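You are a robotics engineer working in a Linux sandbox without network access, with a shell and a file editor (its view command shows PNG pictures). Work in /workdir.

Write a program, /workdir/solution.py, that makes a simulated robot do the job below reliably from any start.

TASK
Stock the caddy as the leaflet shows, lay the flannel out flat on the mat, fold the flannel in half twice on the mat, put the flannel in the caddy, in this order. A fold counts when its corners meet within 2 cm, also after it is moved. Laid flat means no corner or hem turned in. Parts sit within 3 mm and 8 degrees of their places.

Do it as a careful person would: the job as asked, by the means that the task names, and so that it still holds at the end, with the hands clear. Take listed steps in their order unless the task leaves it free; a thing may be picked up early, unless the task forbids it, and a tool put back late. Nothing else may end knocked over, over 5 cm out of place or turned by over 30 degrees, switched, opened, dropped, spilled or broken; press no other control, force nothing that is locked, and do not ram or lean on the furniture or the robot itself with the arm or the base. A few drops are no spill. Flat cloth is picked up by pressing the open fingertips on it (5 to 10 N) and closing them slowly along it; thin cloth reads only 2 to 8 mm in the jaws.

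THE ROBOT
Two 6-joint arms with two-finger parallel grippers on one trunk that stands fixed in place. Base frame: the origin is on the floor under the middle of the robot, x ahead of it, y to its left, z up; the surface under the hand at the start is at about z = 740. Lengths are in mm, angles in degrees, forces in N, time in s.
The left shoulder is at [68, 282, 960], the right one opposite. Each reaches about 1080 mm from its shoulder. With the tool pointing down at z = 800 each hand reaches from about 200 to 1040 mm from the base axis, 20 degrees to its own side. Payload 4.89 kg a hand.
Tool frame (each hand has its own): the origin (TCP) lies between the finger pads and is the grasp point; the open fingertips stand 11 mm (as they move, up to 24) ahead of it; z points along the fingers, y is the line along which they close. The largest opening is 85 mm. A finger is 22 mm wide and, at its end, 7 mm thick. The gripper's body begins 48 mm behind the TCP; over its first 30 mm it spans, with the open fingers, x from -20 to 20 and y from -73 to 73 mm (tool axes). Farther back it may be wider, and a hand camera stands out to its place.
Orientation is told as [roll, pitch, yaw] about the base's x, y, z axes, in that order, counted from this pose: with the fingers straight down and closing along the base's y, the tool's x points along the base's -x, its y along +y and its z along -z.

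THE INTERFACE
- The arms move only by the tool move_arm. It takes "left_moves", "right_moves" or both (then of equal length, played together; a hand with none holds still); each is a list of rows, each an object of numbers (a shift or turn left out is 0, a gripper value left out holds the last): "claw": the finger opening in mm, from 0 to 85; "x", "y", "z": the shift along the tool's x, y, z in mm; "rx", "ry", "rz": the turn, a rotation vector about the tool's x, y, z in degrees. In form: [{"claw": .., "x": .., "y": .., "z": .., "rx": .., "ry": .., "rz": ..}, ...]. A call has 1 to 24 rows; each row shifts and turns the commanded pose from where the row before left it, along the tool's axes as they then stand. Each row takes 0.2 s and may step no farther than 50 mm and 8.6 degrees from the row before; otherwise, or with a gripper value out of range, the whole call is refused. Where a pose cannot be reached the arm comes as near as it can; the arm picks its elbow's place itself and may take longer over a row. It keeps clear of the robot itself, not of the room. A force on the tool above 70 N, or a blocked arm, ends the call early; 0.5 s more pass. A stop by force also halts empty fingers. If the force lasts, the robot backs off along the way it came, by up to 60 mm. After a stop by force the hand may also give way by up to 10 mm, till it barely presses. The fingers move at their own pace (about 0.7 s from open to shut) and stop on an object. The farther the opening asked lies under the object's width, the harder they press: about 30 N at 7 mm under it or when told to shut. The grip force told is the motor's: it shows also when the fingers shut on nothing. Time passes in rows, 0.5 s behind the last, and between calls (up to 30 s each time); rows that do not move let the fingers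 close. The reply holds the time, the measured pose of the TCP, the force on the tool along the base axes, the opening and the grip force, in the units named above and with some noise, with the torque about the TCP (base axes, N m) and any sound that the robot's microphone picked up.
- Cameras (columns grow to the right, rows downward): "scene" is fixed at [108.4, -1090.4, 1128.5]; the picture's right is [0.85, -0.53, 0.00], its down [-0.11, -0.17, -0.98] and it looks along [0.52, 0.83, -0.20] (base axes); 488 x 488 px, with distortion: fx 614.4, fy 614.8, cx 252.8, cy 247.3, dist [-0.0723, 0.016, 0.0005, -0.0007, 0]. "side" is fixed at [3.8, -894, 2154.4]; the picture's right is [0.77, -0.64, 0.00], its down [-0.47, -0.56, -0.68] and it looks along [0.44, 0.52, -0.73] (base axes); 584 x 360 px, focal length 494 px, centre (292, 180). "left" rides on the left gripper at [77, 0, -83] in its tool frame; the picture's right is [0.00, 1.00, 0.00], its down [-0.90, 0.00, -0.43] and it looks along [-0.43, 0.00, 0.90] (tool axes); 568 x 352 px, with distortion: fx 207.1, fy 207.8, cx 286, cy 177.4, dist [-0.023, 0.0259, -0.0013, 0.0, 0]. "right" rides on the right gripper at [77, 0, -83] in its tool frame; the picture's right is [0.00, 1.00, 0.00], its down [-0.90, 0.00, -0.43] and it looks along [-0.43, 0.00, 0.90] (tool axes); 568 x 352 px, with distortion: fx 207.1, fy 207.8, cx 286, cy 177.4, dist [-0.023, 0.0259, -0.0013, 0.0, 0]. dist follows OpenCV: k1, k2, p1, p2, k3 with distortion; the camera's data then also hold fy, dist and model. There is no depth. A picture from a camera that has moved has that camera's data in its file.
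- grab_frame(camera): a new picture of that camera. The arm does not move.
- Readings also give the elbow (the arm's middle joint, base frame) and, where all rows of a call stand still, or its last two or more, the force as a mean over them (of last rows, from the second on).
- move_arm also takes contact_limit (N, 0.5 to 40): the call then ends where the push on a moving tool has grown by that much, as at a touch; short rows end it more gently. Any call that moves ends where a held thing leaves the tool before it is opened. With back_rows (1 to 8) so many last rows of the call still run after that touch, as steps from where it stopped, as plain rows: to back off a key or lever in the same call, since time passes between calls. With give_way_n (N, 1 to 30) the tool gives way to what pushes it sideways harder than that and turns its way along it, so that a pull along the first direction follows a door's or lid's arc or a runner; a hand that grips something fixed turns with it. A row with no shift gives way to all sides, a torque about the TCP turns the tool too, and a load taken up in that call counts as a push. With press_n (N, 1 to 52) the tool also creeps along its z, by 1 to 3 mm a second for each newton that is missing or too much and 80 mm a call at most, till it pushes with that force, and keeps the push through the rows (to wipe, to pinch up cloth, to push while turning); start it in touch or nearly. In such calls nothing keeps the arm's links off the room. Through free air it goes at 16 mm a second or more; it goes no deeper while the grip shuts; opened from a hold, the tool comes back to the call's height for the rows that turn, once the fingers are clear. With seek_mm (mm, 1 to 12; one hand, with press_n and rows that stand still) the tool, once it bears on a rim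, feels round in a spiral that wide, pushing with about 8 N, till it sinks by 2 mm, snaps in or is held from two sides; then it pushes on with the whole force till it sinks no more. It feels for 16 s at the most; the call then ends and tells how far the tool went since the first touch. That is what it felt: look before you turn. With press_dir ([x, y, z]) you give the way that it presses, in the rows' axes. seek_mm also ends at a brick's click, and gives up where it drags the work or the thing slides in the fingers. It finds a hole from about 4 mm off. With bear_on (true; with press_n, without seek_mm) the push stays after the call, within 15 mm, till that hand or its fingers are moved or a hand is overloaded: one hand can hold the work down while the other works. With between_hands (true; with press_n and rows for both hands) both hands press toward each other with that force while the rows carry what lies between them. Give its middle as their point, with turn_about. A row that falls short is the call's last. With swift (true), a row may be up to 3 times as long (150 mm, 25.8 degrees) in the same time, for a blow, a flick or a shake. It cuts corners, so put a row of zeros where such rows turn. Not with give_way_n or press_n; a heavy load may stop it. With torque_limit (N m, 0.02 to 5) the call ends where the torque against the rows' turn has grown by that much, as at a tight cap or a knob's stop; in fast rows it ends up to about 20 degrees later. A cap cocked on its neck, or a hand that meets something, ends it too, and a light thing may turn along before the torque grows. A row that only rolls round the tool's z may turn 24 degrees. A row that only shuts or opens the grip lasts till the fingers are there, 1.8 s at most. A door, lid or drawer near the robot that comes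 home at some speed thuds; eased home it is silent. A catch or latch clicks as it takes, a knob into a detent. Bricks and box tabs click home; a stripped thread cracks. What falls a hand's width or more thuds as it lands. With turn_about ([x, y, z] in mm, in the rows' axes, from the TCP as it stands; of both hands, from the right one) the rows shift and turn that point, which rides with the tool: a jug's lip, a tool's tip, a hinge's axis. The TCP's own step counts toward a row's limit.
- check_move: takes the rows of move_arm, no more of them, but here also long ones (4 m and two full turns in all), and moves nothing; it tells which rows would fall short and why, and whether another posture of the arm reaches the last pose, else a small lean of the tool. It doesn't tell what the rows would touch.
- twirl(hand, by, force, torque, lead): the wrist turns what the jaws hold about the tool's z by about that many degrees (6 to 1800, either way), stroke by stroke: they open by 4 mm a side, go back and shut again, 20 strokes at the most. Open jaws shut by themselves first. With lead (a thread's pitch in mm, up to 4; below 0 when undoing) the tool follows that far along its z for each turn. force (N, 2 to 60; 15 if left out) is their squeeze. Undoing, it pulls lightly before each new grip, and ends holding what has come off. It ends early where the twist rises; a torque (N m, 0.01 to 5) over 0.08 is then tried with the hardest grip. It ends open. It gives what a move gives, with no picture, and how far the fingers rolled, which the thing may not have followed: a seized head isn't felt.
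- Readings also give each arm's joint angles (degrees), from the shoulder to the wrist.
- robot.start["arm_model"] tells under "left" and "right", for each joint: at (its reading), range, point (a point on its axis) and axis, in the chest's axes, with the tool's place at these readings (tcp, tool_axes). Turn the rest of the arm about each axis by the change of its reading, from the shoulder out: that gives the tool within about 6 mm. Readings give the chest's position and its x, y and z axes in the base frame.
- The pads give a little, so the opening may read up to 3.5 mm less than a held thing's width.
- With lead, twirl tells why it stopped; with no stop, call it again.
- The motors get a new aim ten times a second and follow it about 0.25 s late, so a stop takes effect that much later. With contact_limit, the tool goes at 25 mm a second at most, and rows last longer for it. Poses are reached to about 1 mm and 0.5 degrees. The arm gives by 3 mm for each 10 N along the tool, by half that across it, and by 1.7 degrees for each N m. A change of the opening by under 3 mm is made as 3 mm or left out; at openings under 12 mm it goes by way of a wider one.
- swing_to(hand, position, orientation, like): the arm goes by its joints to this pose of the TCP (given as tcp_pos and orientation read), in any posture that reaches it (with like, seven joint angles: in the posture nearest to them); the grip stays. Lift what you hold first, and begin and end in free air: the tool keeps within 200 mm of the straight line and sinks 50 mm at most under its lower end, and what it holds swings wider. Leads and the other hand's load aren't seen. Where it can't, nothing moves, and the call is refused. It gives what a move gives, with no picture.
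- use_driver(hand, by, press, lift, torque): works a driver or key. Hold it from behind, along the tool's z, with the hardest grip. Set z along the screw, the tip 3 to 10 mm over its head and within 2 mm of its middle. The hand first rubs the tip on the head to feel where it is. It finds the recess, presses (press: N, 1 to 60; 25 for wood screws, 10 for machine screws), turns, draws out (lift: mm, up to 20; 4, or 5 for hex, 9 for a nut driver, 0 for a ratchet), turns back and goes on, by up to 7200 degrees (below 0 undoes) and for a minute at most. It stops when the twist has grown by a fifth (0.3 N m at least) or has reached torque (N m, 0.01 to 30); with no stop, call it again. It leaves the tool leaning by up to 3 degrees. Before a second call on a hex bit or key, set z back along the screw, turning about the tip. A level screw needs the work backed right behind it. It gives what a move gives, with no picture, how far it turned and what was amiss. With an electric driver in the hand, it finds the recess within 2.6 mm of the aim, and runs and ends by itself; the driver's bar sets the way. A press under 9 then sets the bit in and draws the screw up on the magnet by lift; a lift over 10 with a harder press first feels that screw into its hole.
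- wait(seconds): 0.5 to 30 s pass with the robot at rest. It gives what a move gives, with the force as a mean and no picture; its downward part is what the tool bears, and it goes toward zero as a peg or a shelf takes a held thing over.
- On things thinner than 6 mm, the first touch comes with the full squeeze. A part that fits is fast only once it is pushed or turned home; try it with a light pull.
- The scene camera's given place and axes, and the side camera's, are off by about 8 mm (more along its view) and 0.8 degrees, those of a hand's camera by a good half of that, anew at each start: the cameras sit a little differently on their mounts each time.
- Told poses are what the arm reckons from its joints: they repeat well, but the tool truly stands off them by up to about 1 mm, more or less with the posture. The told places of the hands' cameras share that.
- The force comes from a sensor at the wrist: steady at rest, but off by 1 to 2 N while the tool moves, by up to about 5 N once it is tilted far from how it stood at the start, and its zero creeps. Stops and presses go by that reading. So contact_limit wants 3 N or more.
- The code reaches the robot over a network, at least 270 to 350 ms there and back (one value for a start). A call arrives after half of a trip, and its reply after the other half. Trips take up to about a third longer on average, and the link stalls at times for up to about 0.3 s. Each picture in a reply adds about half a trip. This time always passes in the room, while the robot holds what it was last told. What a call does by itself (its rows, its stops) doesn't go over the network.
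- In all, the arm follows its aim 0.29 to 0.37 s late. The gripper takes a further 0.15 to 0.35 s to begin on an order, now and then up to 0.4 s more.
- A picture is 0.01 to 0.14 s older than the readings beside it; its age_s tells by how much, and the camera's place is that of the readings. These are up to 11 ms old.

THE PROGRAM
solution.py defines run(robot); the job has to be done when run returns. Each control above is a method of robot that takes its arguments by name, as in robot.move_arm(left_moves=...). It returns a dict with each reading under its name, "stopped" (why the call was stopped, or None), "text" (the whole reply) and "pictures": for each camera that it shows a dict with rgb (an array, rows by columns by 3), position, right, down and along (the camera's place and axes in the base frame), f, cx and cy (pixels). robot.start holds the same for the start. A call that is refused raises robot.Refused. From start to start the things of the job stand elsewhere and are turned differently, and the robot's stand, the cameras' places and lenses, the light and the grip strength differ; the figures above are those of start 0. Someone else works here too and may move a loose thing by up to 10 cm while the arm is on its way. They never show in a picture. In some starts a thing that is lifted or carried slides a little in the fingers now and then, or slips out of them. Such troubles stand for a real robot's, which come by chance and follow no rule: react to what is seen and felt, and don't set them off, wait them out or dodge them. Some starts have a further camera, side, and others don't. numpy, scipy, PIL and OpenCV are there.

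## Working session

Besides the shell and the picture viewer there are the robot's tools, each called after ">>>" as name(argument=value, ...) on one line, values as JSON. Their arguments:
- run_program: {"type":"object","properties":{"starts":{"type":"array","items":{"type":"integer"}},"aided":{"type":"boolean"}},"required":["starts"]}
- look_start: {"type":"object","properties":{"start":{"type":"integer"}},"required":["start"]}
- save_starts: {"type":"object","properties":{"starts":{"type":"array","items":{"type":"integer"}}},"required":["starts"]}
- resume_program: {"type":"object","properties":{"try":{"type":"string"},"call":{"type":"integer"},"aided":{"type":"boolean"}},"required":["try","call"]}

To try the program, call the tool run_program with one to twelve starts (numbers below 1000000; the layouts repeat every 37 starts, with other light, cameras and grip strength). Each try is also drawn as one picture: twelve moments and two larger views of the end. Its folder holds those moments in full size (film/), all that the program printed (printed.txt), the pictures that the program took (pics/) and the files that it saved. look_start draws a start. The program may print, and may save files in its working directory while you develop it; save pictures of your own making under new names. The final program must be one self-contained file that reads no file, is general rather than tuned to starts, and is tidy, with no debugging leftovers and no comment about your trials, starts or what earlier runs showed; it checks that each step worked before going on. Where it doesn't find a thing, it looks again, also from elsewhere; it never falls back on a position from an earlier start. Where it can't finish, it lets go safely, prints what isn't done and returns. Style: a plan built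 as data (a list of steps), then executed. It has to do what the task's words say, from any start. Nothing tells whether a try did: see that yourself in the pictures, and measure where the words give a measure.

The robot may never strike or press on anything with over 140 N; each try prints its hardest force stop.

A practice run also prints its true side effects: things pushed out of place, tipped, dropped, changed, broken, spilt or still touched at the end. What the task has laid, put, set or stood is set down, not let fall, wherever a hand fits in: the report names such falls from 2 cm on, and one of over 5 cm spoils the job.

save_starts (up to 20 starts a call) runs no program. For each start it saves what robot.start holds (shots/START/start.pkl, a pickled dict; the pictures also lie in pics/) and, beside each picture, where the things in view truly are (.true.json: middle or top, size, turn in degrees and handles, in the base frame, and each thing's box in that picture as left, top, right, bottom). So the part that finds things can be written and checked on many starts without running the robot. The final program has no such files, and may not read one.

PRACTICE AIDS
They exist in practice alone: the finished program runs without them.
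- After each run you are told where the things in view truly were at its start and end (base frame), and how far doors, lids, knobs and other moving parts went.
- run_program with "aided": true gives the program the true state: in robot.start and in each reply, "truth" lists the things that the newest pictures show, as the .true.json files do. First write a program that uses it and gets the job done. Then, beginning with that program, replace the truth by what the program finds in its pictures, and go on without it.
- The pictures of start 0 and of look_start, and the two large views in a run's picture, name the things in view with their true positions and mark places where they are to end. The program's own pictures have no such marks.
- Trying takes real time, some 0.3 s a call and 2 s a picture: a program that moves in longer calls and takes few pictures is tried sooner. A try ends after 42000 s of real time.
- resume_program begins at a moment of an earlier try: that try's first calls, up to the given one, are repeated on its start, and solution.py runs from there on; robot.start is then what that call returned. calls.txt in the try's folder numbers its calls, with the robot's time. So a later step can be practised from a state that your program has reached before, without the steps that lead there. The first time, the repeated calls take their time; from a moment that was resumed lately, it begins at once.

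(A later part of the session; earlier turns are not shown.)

```bash
cd /workdir; ls; ls src dev | head -100; wc -l src/*.py dev/exp9.py dev/exp10.py; cat dev/build.sh
```

```text
__pycache__
dev
pics
runs
shots
solution.py
src
start0
v
dev:
base0.py
build.sh
c_see_v1.txt
c_see_v2.txt
c_see_v3.txt
cam.py
chain.py
chain2.py
exp1.py
exp10.py
exp2.py
exp3.py
exp4.py
exp5.py
exp6.py
exp7.py
exp8.py
exp9.py
f_fold_v1.txt
f_fold_v2.txt
f_fold_v3.txt
f_fold_v4.txt
f_fold_v5.txt
hp.py
lc.sh
lg.sh
lib.py
log.txt
mock.py
mont.py
mounts.pkl
ov.py
ovs.py
pm.py
pq.py
pz.py
sh.py
t1.py
t10.py
t11.py
t12.py
t13.py
t14.py
t15.py
t16.py
t17.py
t18.py
t2.py
t20.py
t21.py
t22.py
t23.py
t24.py
t25.py
t26.py
t27.py
t28.py
t29.py
t3.py
t30.py
t31.py
t32.py
t33.py
t34.py
t35.py
t36.py
t4.py
t5.py
t6.py
t7.py
t8.py
t9.py
tv.py
xc.py
zc.py

src:
a_core.py
b_fit.py
c_see.py
d_bench.py
e_stock.py
f_fold.py
  337 src/a_core.py
  151 src/b_fit.py
   89 src/c_see.py
  306 src/d_bench.py
  321 src/e_stock.py
  371 src/f_fold.py
  126 dev/exp9.py
  172 dev/exp10.py
 1873 total
#!/bin/bash
cd /workdir; cat "$@" > solution.py; python3 -m py_compile solution.py && date
```

```bash
cd /workdir; cat src/a_core.py
```

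```text
"""Stock the polishing caddy, then spread the flannel, fold it twice and put it in the caddy.

Lengths are in mm, angles in degrees, places in the base frame. A hand's pose is the vector
[x, y, z, lean_x, lean_y, yaw]: the tool is turned by yaw about the vertical and then leant, so
that the fingers point toward (lean_x, lean_y) by as many degrees as that vector is long.
"""
import itertools
from functools import cached_property, lru_cache
from typing import NamedTuple
import pickle, time  #D

import cv2
import numpy as np
from scipy import ndimage, optimize, spatial
from scipy.spatial.transform import Rotation

HANDS = ("left", "right")
UP = np.array([0.0, 0.0, 1.0])
TOOL_DOWN = np.diag([-1.0, 1.0, -1.0])
PAD_WIDTH = 22.0
_LOG = open("log.txt", "w")  #D
_PICS = []  #D
np.set_printoptions(precision=1, suppress=True, linewidth=200)  #D
def log(*a):  #D
    print(*[round(float(x), 2) if isinstance(x, (float, np.floating)) else x for x in a], file=_LOG); _LOG.flush()  #D


class Mishap(Exception):
    """A thing is not where it was thought to be; a new look and a new try may help."""


class Failed(Exception):
    """A step could not be done."""


# ---------------------------------------------------------------- geometry

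def heading(angle):
    return np.array([np.cos(np.radians(angle)), np.sin(np.radians(angle))])


def bearing(vector):
    return float(np.degrees(np.arctan2(vector[1], vector[0])))


def wrap(angle, period=360.0):
    return (angle + period / 2) % period - period / 2


def norm(vector):
    return np.linalg.norm(vector, axis=-1)


def unit(vector):
    return np.asarray(vector, float) / max(norm(vector), 1e-9)


def across(vector):
    """The plane vector turned a quarter turn to the left."""
    return np.array([-vector[1], vector[0]])


def at_height(point, z):
    return np.array([point[0], point[1], z], float)


def pose(point, yaw=0.0, lean=(0.0, 0.0)):
    return np.array([*point[:3], *lean, yaw], float)


def shifted(q, offset):
    return q + np.array([*offset, 0.0, 0.0, 0.0])


def at_least(q, z):
    return shifted(q, max(0.0, z - q[2]) * UP)


def lean_matrix(lean):
    return Rotation.from_rotvec([lean[1], -lean[0], 0.0], degrees=True).as_matrix()


def tool_axes(q):
    return lean_matrix(q[3:5]) @ turn_matrix("z", q[5]) @ TOOL_DOWN


def downward(q):
    """The downward direction in the tool's axes."""
    return (-tool_axes(q)[2]).tolist()


def turn_matrix(axis, angle):
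    return Rotation.from_euler(axis, angle, degrees=True).as_matrix()


def frame(point, axes=np.eye(3)):
    return np.block([[axes, np.array(point, float)[:, None]], [np.zeros((1, 3)), np.ones((1, 1))]])


def level_frame(place, z=0.0):
    """The frame at a place [x, y, yaw] of the table."""
    return frame(at_height(place, z), turn_matrix("z", place[2]))


def carried(matrix, points):
    return np.asarray(points, float) @ matrix[:3, :3].T + matrix[:3, 3]


def pose_of(tool):
    """The pose of a hand whose tool has this frame."""
    lean = unit(tool[:2, 2]) * np.degrees(np.arccos(np.clip(-tool[2, 2], -1, 1)))
    return pose(tool[:3, 3], bearing((lean_matrix(lean).T @ tool[:3, :3] @ TOOL_DOWN)[:, 0]), lean)


def tip_ahead(opening):
    """How far the fingertips stand ahead of the TCP; the linkage swings them forward as they shut."""
    return np.sqrt(57.15 ** 2 - (opening / 2 - 5.1) ** 2) - 32.8


# ---------------------------------------------------------------- the arms

SIDE = {"left": 1.0, "right": -1.0}
UPPER_ARM, FOREARM, WRIST_SIDE, WRIST_AHEAD, WRIST_TO_TCP = 425.0, 392.0, 134.0, 100.0, 242.0


def shoulder(hand):
    return np.array([60.0, 420.0 * SIDE[hand], 960.0])


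class Posture:
    """Where the joints of an arm lie for a pose of its hand."""

    def __init__(self, hand, q):
        axes, base, side = tool_axes(q), shoulder(hand), SIDE[hand]
        self.wrist = q[:3] - WRIST_TO_TCP * axes[:, 2]
        flat = (self.wrist - base)[:2]
        self.azimuth = bearing(flat) + side * np.degrees(np.arcsin(min(1.0, WRIST_SIDE / norm(flat))))
        ahead, normal = at_height(heading(self.azimuth), 0), at_height(heading(self.azimuth + 90), 0)
        link = np.cross(axes[:, 2], normal)
        self.regular = norm(link)
        link = unit(link)
        self.inner_wrist = self.wrist - WRIST_AHEAD * link
        self.forearm_end = self.inner_wrist + side * WRIST_SIDE * normal
        out, rise = (self.forearm_end - base) @ ahead, self.forearm_end[2] - base[2]
        span = np.hypot(out, rise)
        self.spare = min(UPPER_ARM + FOREARM - span, span - 200.0)
        cosine = (UPPER_ARM ** 2 + span ** 2 - FOREARM ** 2) / (2 * UPPER_ARM * span)
        lift = np.arctan2(rise, out) + np.arccos(np.clip(cosine, -1, 1))
        self.elbow = base + UPPER_ARM * (np.cos(lift) * ahead + np.sin(lift) * UP)
        self.roll = np.degrees(np.arctan2(np.cross(-link, axes[:, 0]) @ axes[:, 2], -link @ axes[:, 0]))
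        self.roll += 360 * np.round((self.azimuth - q[5] - self.roll) / 360)

    def underside(self):
        """Points under the wrist's joints."""
        disc = np.insert(45 * heading(np.arange(0, 360, 45)).T, 2, -62, axis=1)
        return np.vstack([joint + disc for joint in (self.wrist, self.inner_wrist, self.forearm_end)])

    def fine(self, spare=10.0):
        return self.spare >= spare and abs(self.roll) <= 170 and self.regular > 0.3


def leant_to_reach(hand, point, yaw, ahead=0.0, toward=None, least=0.0):
    """The pose with this point so far ahead of the TCP, and with the smallest lean that the arm reaches.

    It leans away from the shoulder, or else along the bearing toward."""
    if toward is None:
        toward = bearing(point - shoulder(hand))
    for tilt in np.arange(least, 75.0, 2.0):
        q = pose(point, yaw, tilt * heading(toward))
        q = shifted(q, -ahead * tool_axes(q)[:, 2])
        if Posture(hand, q).spare >= 10:
            break
    return q


# ---------------------------------------------------------------- pictures

class View:
    """A picture of a hand's camera, with the camera's frame and lens and with the frame and opening of the hand."""

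    def __init__(self, data, hand, tool, opening):
        self.rgb, self.hand, self.tool, self.opening = data["rgb"].astype(np.float32), hand, tool, opening
        self.told = frame(data["position"], Rotation.from_matrix(np.column_stack([data["right"], data["down"], data["along"]])).as_matrix())
        self.lens = np.array([[data["f"], 0, data["cx"]], [0, data.get("fy", data["f"]), data["cy"]], [0, 0, 1]], float)
        self.dist = np.array(data.get("dist", np.zeros(5)), float)
        self.mount(np.zeros(6))

    @cached_property
    def tones(self):
        """For each pixel: log red over green, log blue over green, and log green."""
        red, green, blue = np.moveaxis(np.log(cv2.GaussianBlur(self.rgb, (0, 0), 0.6) + 2), -1, 0)
        return np.stack([red - green, blue - green, green], -1)

    def mount(self, error):
        """Correct the told place by the shift and the turn with which the camera sits on its mount."""
        self.position = carried(self.told, error[:3])
        self.axes = self.told[:3, :3] @ Rotation.from_rotvec(error[3:], degrees=True).as_matrix()

    def shows(self, points):
        """Which of the points lie within the picture and not behind the fingers."""
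        pixels = self.project(points)
        inside = (pixels > 4).all(-1) & (pixels < np.array(self.rgb.shape[1::-1]) - 5).all(-1)
        eye, ray = (self.position - self.tool[:3, 3]) @ self.tool[:3, :3], (np.asarray(points, float) - self.position) @ self.tool[:3, :3]
        _, y, z = np.moveaxis(eye + ray * (eye[0] - PAD_WIDTH / 2) / np.maximum(-ray[..., :1], 1e-6), -1, 0)
        behind = tip_ahead(self.opening) + 4 - z
        between = (np.abs(y) < 0.85 * self.opening / 2 - 3) & (z > -35)
        return inside & ((behind < 0) | between | (np.abs(y) > self.opening / 2 + 14 + behind))

    def project(self, points):
        """Pixels of the points; far outside the picture for those that the camera cannot see."""
        local = (np.asarray(points, float) - self.position) @ self.axes
        depth = np.maximum(local[..., 2], 1e-3)
        x, y = local[..., 0] / depth, local[..., 1] / depth
        r2 = np.minimum(x * x + y * y, 4.0)
        k1, k2, p1, p2, k3 = self.dist
        gain = 1 + r2 * (k1 + r2 * (k2 + r2 * k3))
        u = x * gain + 2 * p1 * x * y + p2 * (r2 + 2 * x * x)
        v = y * gain + p1 * (r2 + 2 * y * y) + 2 * p2 * x * y
        pixels = np.stack([u, v], -1) * self.lens.diagonal()[:2] + self.lens[:2, 2]
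        return np.where(r2[..., None] < 4.0, pixels, -1000.0)

    def rays(self, pixels):
        pixels = np.asarray(pixels, float)
        ideal = cv2.undistortPoints(pixels.reshape(-1, 1, 2), self.lens, self.dist).reshape(-1, 2)
        rays = np.column_stack([ideal, np.ones(len(ideal))]) @ self.axes.T
        return (rays / norm(rays)[:, None]).reshape(*pixels.shape[:-1], 3)

    def on_plane(self, pixels, point, normal=UP):
        rays = self.rays(pixels)
        return self.position + rays * (((point - self.position) @ normal) / (rays @ normal))[..., None]

    def sample(self, image, points, outside=0.0):
        """The image's values at the pixels where a two-dimensional array of points appears."""
        pixels = self.project(points).astype(np.float32)
        return cv2.remap(image.astype(np.float32), pixels[..., 0], pixels[..., 1], cv2.INTER_LINEAR,
                         borderMode=cv2.BORDER_CONSTANT, borderValue=(outside,) * 3)

    def edge_strength(self, lines):
        """How fast the colour changes along these lines of pixels; changes of shade count less."""
        slope = slopes(self.rgb, lines)
        return norm(slope - 0.6 * slope.mean(axis=-1, keepdims=True))


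def slopes(image, lines):
    return ndimage.gaussian_filter1d(cv2.remap(image, lines[..., 0], lines[..., 1], cv2.INTER_CUBIC), 1.5, axis=1, order=1, mode="nearest")


def triangulate(eyes, points):
    """The place where the lines from the eyes through the points meet, and the widest miss."""
    rejections = [np.eye(3) - np.outer(d, d) for d in (unit(point - eye) for eye, point in zip(eyes, points))]
    place = np.linalg.solve(sum(rejections), sum(r @ eye for r, eye in zip(rejections, eyes)))
    return place, max(norm(r @ (place - eye)) for r, eye in zip(rejections, eyes))


# ---------------------------------------------------------------- the robot

class Rig:
    """The robot, driven by poses in the base frame."""

    def __init__(self, robot):
        self.robot = robot
        self.reading = robot.start
        self.aim = {hand: self.pose(hand) for hand in HANDS}
        self.mounts = {hand: np.zeros(6) for hand in HANDS}
        self.eyes = {}

    def tool(self, hand):
        axes = Rotation.from_euler("xyz", self.reading[hand + "_orientation"], degrees=True).as_matrix() @ TOOL_DOWN
        return frame(self.reading[hand + "_tcp_pos"], axes)

    def pose(self, hand, tool=None):
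        q = pose_of(self.tool(hand) if tool is None else tool)
        roll = -SIDE[hand] * self.reading[hand + "_joint angles"][6]
        q[5] += 360 * np.round((Posture(hand, q).roll - roll) / 360)
        return q

    def opening(self, hand):
        return self.reading[hand + "_opening"]

    def force(self, hand):
        return np.array(self.reading[hand + "_ft_force"], float)

    def send(self, rows, **options):
        """One call of move_arm; returns why it was stopped, or None."""
        t0 = time.time()  #D
        self.reading = self.robot.move_arm(**{hand + "_moves": moves for hand, moves in rows.items()}, **options)
        log("   t", self.reading["t"], "w", round(time.time() - t0), "n", len(list(rows.values())[0]), options or "", (self.reading["stopped"] or "")[:150], *[f"{h[0].upper()} {self.pose(h)} F{self.force(h)} o{self.opening(h)} g{self.reading[h + '_grasp_force']}" for h in rows])  #D
        return self.reading["stopped"]

    def move(self, paths, step=45.0, turn=8.4, claw=None, **options):
        """Lead the hands together through their lists of poses; returns why they were stopped, or None."""
        paths = {hand: np.vstack([self.aim[hand], path]) for hand, path in paths.items()}
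        legs = np.array([np.diff(path, axis=0) for path in paths.values()])
        turn /= 1 + max(norm(path[:, 3:5]).max() for path in paths.values()) / 200
        counts = np.maximum(norm(legs[..., :3]) / step, norm(legs[..., 3:]) / turn).max(axis=0)
        counts = np.maximum(np.ceil(counts - 1e-6), 1).astype(int)
        marks = np.concatenate([[0]] + [leg + np.arange(1, n + 1) / n for leg, n in enumerate(counts)])
        poses = {hand: np.column_stack([np.interp(marks, np.arange(len(path)), column) for column in path.T]) for hand, path in paths.items()}
        for batch in np.array_split(np.arange(1, len(marks)), np.ceil((len(marks) - 1) / 24)):
            rows = {hand: [row_between(way[k - 1], way[k]) for k in batch] for hand, way in poses.items()}
            for hand in set(rows) & set(claw or ()):
                rows[hand][0]["claw"] = float(claw[hand])
            stopped = self.send(rows, **options)
            misses = {hand: self.pose(hand) - way[batch[-1]] for hand, way in poses.items()}
            for hand, miss in misses.items():
                astray = stopped or norm(miss[:3]) > 5 or norm(miss[3:]) > 2
                if astray and not stopped: log("   ASTRAY", hand, miss, [l[:200] for l in self.reading["text"].split("\n") if ":" not in l[:25]][:1])  #D
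                self.aim[hand] = poses[hand][batch[-1]] + (miss if astray or "press_n" in options else 0)
            if stopped or max(norm(miss[:3]) for miss in misses.values()) > 15:
                return stopped or "fell short"
        return None

    def grip(self, openings, **options):
        """Take the jaws through their lists of openings while the arms stand still."""
        stopped = self.send({hand: [{"claw": float(w)} for w in widths] for hand, widths in openings.items()}, **options)
        if stopped or options:
            self.aim.update({hand: self.pose(hand) for hand in openings})
        return stopped

    def look(self, camera):
        reply = self.robot.grab_frame(camera=camera)
        hand = camera if camera in HANDS else "left"
        view = View(reply["pictures"][camera], hand, self.tool(hand), self.opening(hand))
        view.mount(self.mounts.get(camera, np.zeros(6)))
        if camera in self.eyes:
            view.tool = view.told @ np.linalg.inv(self.eyes[hand])
            self.aim[hand] = self.pose(hand, view.tool)
        view.index = len(_PICS); _PICS.append(dict(reply["pictures"][camera], cam=camera, mount=self.mounts.get(camera), tool=view.tool, truth=reply.get("truth"), reading={k: v for k, v in self.reading.items() if k.startswith(HANDS) or k == "t"}))  #D
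        fl = [t for t in reply.get("truth") or [] if t["name"] == "flannel"]  #D
        log("   pic", view.index, camera, *([np.array(fl[0]["own_corners"]).astype(int).tolist(), fl[0]["top_z"], fl[0]["lies_open"]] if fl else []))  #D
        return view


def row_between(a, b):
    axes = tool_axes(a)
    turn = Rotation.from_matrix(axes.T @ tool_axes(b)).as_rotvec(degrees=True)
    return dict(zip(("x", "y", "z", "rx", "ry", "rz"), map(float, [*axes.T @ (b - a)[:3], *turn])))
```

```bash
cd /workdir; cat dev/exp10.py
```

```text
LIMIT = 9999
V = {}
STATE1 = {'mounts': {'left': [7.336094342105079, 2.5115261275753444, -0.7903383360728284, 0.4540182739110957, -0.3130675695806135, 0.4723462426814908], 'right': [-0.3511395895851785, 0.3775809682904762, 0.4218056319843477, -0.02153339046775369, -0.4815374804919695, 0.5265930372067051]}, 'mat': [831.4643269681391, 303.7782325728117, -0.13887292517053487], 'caddy': [812.0117360615187, -39.99613180845269, -0.11027581168863647], 'eyes': {'left': [[0.0008296244760468419, -0.9030600934165336, -0.42951342167824036, 76.75983019343646], [0.9999996550079038, 0.0007669483084581374, 0.00031902094750765886, -0.1907888964898632], [4.131950555810726e-05, -0.42951353816709126, 0.9030604181470278, -83.2423598040729], [0.0, 0.0, 0.0, 1.0]], 'right': [[0.0007114431306205482, -0.903055440956637, -0.4295234154353942, 76.80064725999398], [0.9999996962629912, 0.0007791952928285495, 1.812791920649537e-05, -0.3390950595107865], [0.0003183121073942752, -0.42952329787022026, 0.9030557210184169, -82.9564826143975], [0.0, 0.0, 0.0, 1.0]]}}


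def where():
    import traceback
    log("MISHAP", " < ".join(f"{f.name}:{f.lineno}" for f in traceback.extract_tb(__import__("sys").exc_info()[2])))


def square_of(outline, yaw):
    """The corners in which the lines along the outline's four sides meet."""
    corners = corners_of(outline, yaw)
    lines = []
    for a, b in zip(corners, np.roll(corners, -1, axis=0)):
        u = unit(b - a)
        s, d = (outline - a) @ u / norm(b - a), (outline - a) @ across(u)
        near = outline[(s > 0.15) & (s < 0.85) & (np.abs(d) < 40)]
        vx, vy, x, y = cv2.fitLine(near.astype(np.float32), cv2.DIST_HUBER, 0, 0.01, 0.01).ravel()
        lines.append([-vy, vx, -vy * x + vx * y])
    lines = np.array(lines, float)
    return np.array([np.linalg.solve(lines[[k - 1, k], :2], lines[[k - 1, k], 2]) for k in range(4)])


def reaching(hand, point, yaw, lean=(0.0, 0.0)):
    """The pose with the shut fingertips at this point; it leans so, and farther outward where the arm needs that."""
    for extra in range(0, 70, 2):
        q = pose(point, yaw, lean + extra * unit((point - shoulder(hand))[:2]))
        q = shifted(q, -FINGERTIPS * tool_axes(q)[:, 2])
        if Posture(hand, q).spare >= 10:
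            break
    return q


def middle_fold(f, ends, yaws, least, line, goal, trailing, leans, force=5.0, opening=40.0, inset=11.0, two=False):
    rig = f.rig
    along = bearing(ends["left"] - ends["right"])
    spots = {"right": ends["right"] + inset * heading(along), "left": ends["left"] - (15 if two else inset) * heading(along)}

    def over(hand, rise):
        if two and hand == "left":
            return pose(at_height(spots[hand], MAT_TOP + 4 + rise + tip_ahead(opening)), along - 90, -2 * heading(along))
        return leant_to_reach(hand, at_height(spots[hand], MAT_TOP + 4 + rise), along + yaws[hand], tip_ahead(opening), along if hand == "right" else along + 180, least[hand])

    f.go({h: [at_least(rig.aim[h], 900), over(h, 130), over(h, 45), over(h, 15), over(h, 0)] for h in HANDS}, claw=dict.fromkeys(HANDS, opening))
    for h in HANDS:
        if two and h == "left":
            rig.send({h: [{"claw": w, "y": y} for w, y in ((40, 0), (40, 0), (40, 0), (30, -3.5), (20, -3.5), (10, -3.5), (0, -3.5), (0, 0), (0, 0))]}, press_n=7.0)
            rig.aim[h] = rig.pose(h)
        else:
            rig.grip({h: opening * np.array([1, 1, 1, 0.6, 0.3, 0, 0])}, press_n=force, press_dir=downward(rig.aim[h]))
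        rig.move({h: [shifted(rig.aim[h], 3 * UP)]})
        log("PINCHED", h, rig.opening(h))
        rig.look(h)
    span = f.span()
    start = {h: rig.aim[h].copy() for h in HANDS}
    origin = f.fingertips("right")[:2]

    def poses(point, rise, turned, leant):
        angle = along + turned * (line - along)
        return {h: reaching(h, at_height(point + (h == "left") * span * heading(angle), MAT_TOP + rise), start[h][5] + angle - along,
                            (1 - turned) * start[h][3:5] + leant * np.array(leans[h])) for h in HANDS}

    f.follow([poses(origin, 80, 0, 0), poses(origin, 160, 0, 0)], step=25)
    rig.look("scene"); rig.look("left")
    u = heading(line + trailing)
    f.follow([poses((origin + goal + 170 * u) / 2, 160, 0.5, 0.5), poses(goal + 170 * u, 150, 1, 1)], step=25)
    f.follow([poses(goal + 125 * u, 110, 1, 1), poses(goal + 60 * u, 55, 1, 1 if two else 0.7), poses(goal, 12 if two else 8, 1, 1 if two else 0.3)], step=20)
    rig.look("scene")
    for h in HANDS: rig.look(h)
    rig.grip(dict.fromkeys(HANDS, [16]))
    way = [poses(goal - 20 * u, rise + 4 * two, 1, 1 if two else 0.3) for rise in (7, 60, 140)]
    f.go({h: [w[h] for w in way] for h in HANDS}, step=20)
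    return f.overview()


def stow(f, c):
    rig, bench = f.rig, f.bench
    f.go({"right": [PARKED["right"]]})
    f.take({"left": Tip(c[2], f.yaw + 225)}, bite=24.0)
    yaw = rig.aim["left"][5]

    def over_tray(ahead, rise):
        return reaching("left", at_height(bench.in_caddy(TRAY_MIDDLE + ahead * heading(45)), TRAY_FLOOR + rise), yaw)

    here = f.fingertips("left")
    f.carry({"left": [reaching("left", here + way, yaw) for way in ((-25, -25, 100), (-60, -60, 240))] + [over_tray(-100, 240)] * 4}, step=25)
    rig.look("scene")
    f.carry({"left": [over_tray(-100, 200), over_tray(-40, 160), over_tray(40, 70), over_tray(75, 12)]}, step=20)
    rig.look("left")
    rig.grip({"left": [30]})
    f.go({"left": [over_tray(75, 80), over_tray(30, 220)]}, claw={"left": 30})
    rig.grip({"left": [85]})
    log("STOWED")
    rig.look("left")


S = 105


def zip_fold(f, c):
    rig = f.rig
    closed, loose = (c[0] + c[1]) / 2, (c[2] + c[3]) / 2
    along = bearing(c[1] - c[0]) + 90
    width = norm(loose - closed)

    def at(s, rise, lean=15):
        return leant_to_reach("left", at_height(closed + s * heading(along), MAT_TOP + 4 + rise), along - 180, FINGERTIPS, along + 180, lean)

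    def right(rise):
        return leant_to_reach("right", at_height(closed + 12 * heading(along), MAT_TOP + 8 + rise), along - 180, tip_ahead(50), along, 35)

    f.go({"right": [at_least(rig.aim["right"], 900), right(130), right(30), right(0)], "left": [at(220, 150, 0)] * 2 + [at(150, 40, 0)] * 2}, claw={"right": 50, "left": 85})
    rig.grip({"right": [50, 50, 50, 30, 15, 0, 0]}, press_n=6.0, press_dir=downward(rig.aim["right"]))
    log("PINCHED", rig.opening("right"))
    rig.look("left")
    base = rig.aim["right"].copy()
    for h, back in ((35, 4), (70, 12)):
        f.carry({"right": [shifted(base, (*(back * heading(along)), h))]}, step=10)
        rig.look("left")
    rig.look("scene")
    f.go({"left": [at(150, 70, 0), at(135, 70, 25), at(115, 25, 25), at(105, 7, 25)]}, step=25, claw={"left": 40})
    rig.look("left")
    rig.grip({"left": [25, 13, 0, 0]})
    rig.robot.wait(seconds=0.5)
    rig.look("left")
    log("ZIP", rig.opening("left"))
    span, origin = f.span() - 4, f.fingertips("right")[:2]
    log("SPAN", span)
    leans = {"left": (0, -8), "right": (0, 38)}
    start = {h: rig.aim[h].copy() for h in HANDS}

    def poses(point, rise, pitch=0):
        out = {}
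        for h in HANDS:
            axes = Rotation.from_rotvec(-pitch * at_height(heading(along), 0), degrees=True).as_matrix() @ tool_axes(pose((0, 0, 0), start[h][5], leans[h]))
            out[h] = pose_of(frame(at_height(point + (h == "left") * span * heading(along), MAT_TOP + rise) - FINGERTIPS * axes[:, 2], axes))
        return out

    f.follow([poses(origin, 80), poses(origin, 165)], step=25)
    rig.look("scene"); rig.look("left")
    u, goal = heading(along - 90), f.on_mat(HOME + (5, 25))[:2]
    f.follow([poses(goal + 170 * u, 155)], step=25)
    f.follow([poses(goal + 125 * u, 110, 10), poses(goal + 60 * u, 55, 35), poses(goal, 14, 50)], step=20)
    rig.look("left")
    rig.grip(dict.fromkeys(HANDS, [16]))
    way = [poses(goal - 25 * u, rise, pitch) for rise, pitch in ((20, 50), (60, 40), (140, 10))]
    f.go({h: [w[h] for w in way] for h in HANDS}, step=20)
    return f.overview()


def run(robot):
    robot.start.update(robot.wait(seconds=0.5))
    rig, bench = Rig(robot), Bench()
    f = Folder(rig, bench)
    try:
        rig.mounts = {k: np.array(v) for k, v in STATE1["mounts"].items()}
        rig.eyes = {k: np.array(v) for k, v in STATE1["eyes"].items()}
        bench.mat, bench.caddy = np.array(STATE1["mat"]), np.array(STATE1["caddy"])
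        log("calibration 1", [0] * 12 + STATE1["mat"])
        outline = f.overview()
        c = square_of(outline, f.yaw)
        log("SQUARE", c.round().tolist())
        outline = zip_fold(f, c)
    except (Mishap, Failed, robot.Refused):
        where()
        log(__import__("sys").exc_info()[1])
        rig.look("scene")
    finally:
        pickle.dump(_PICS, open("pics.pkl", "wb"))
```

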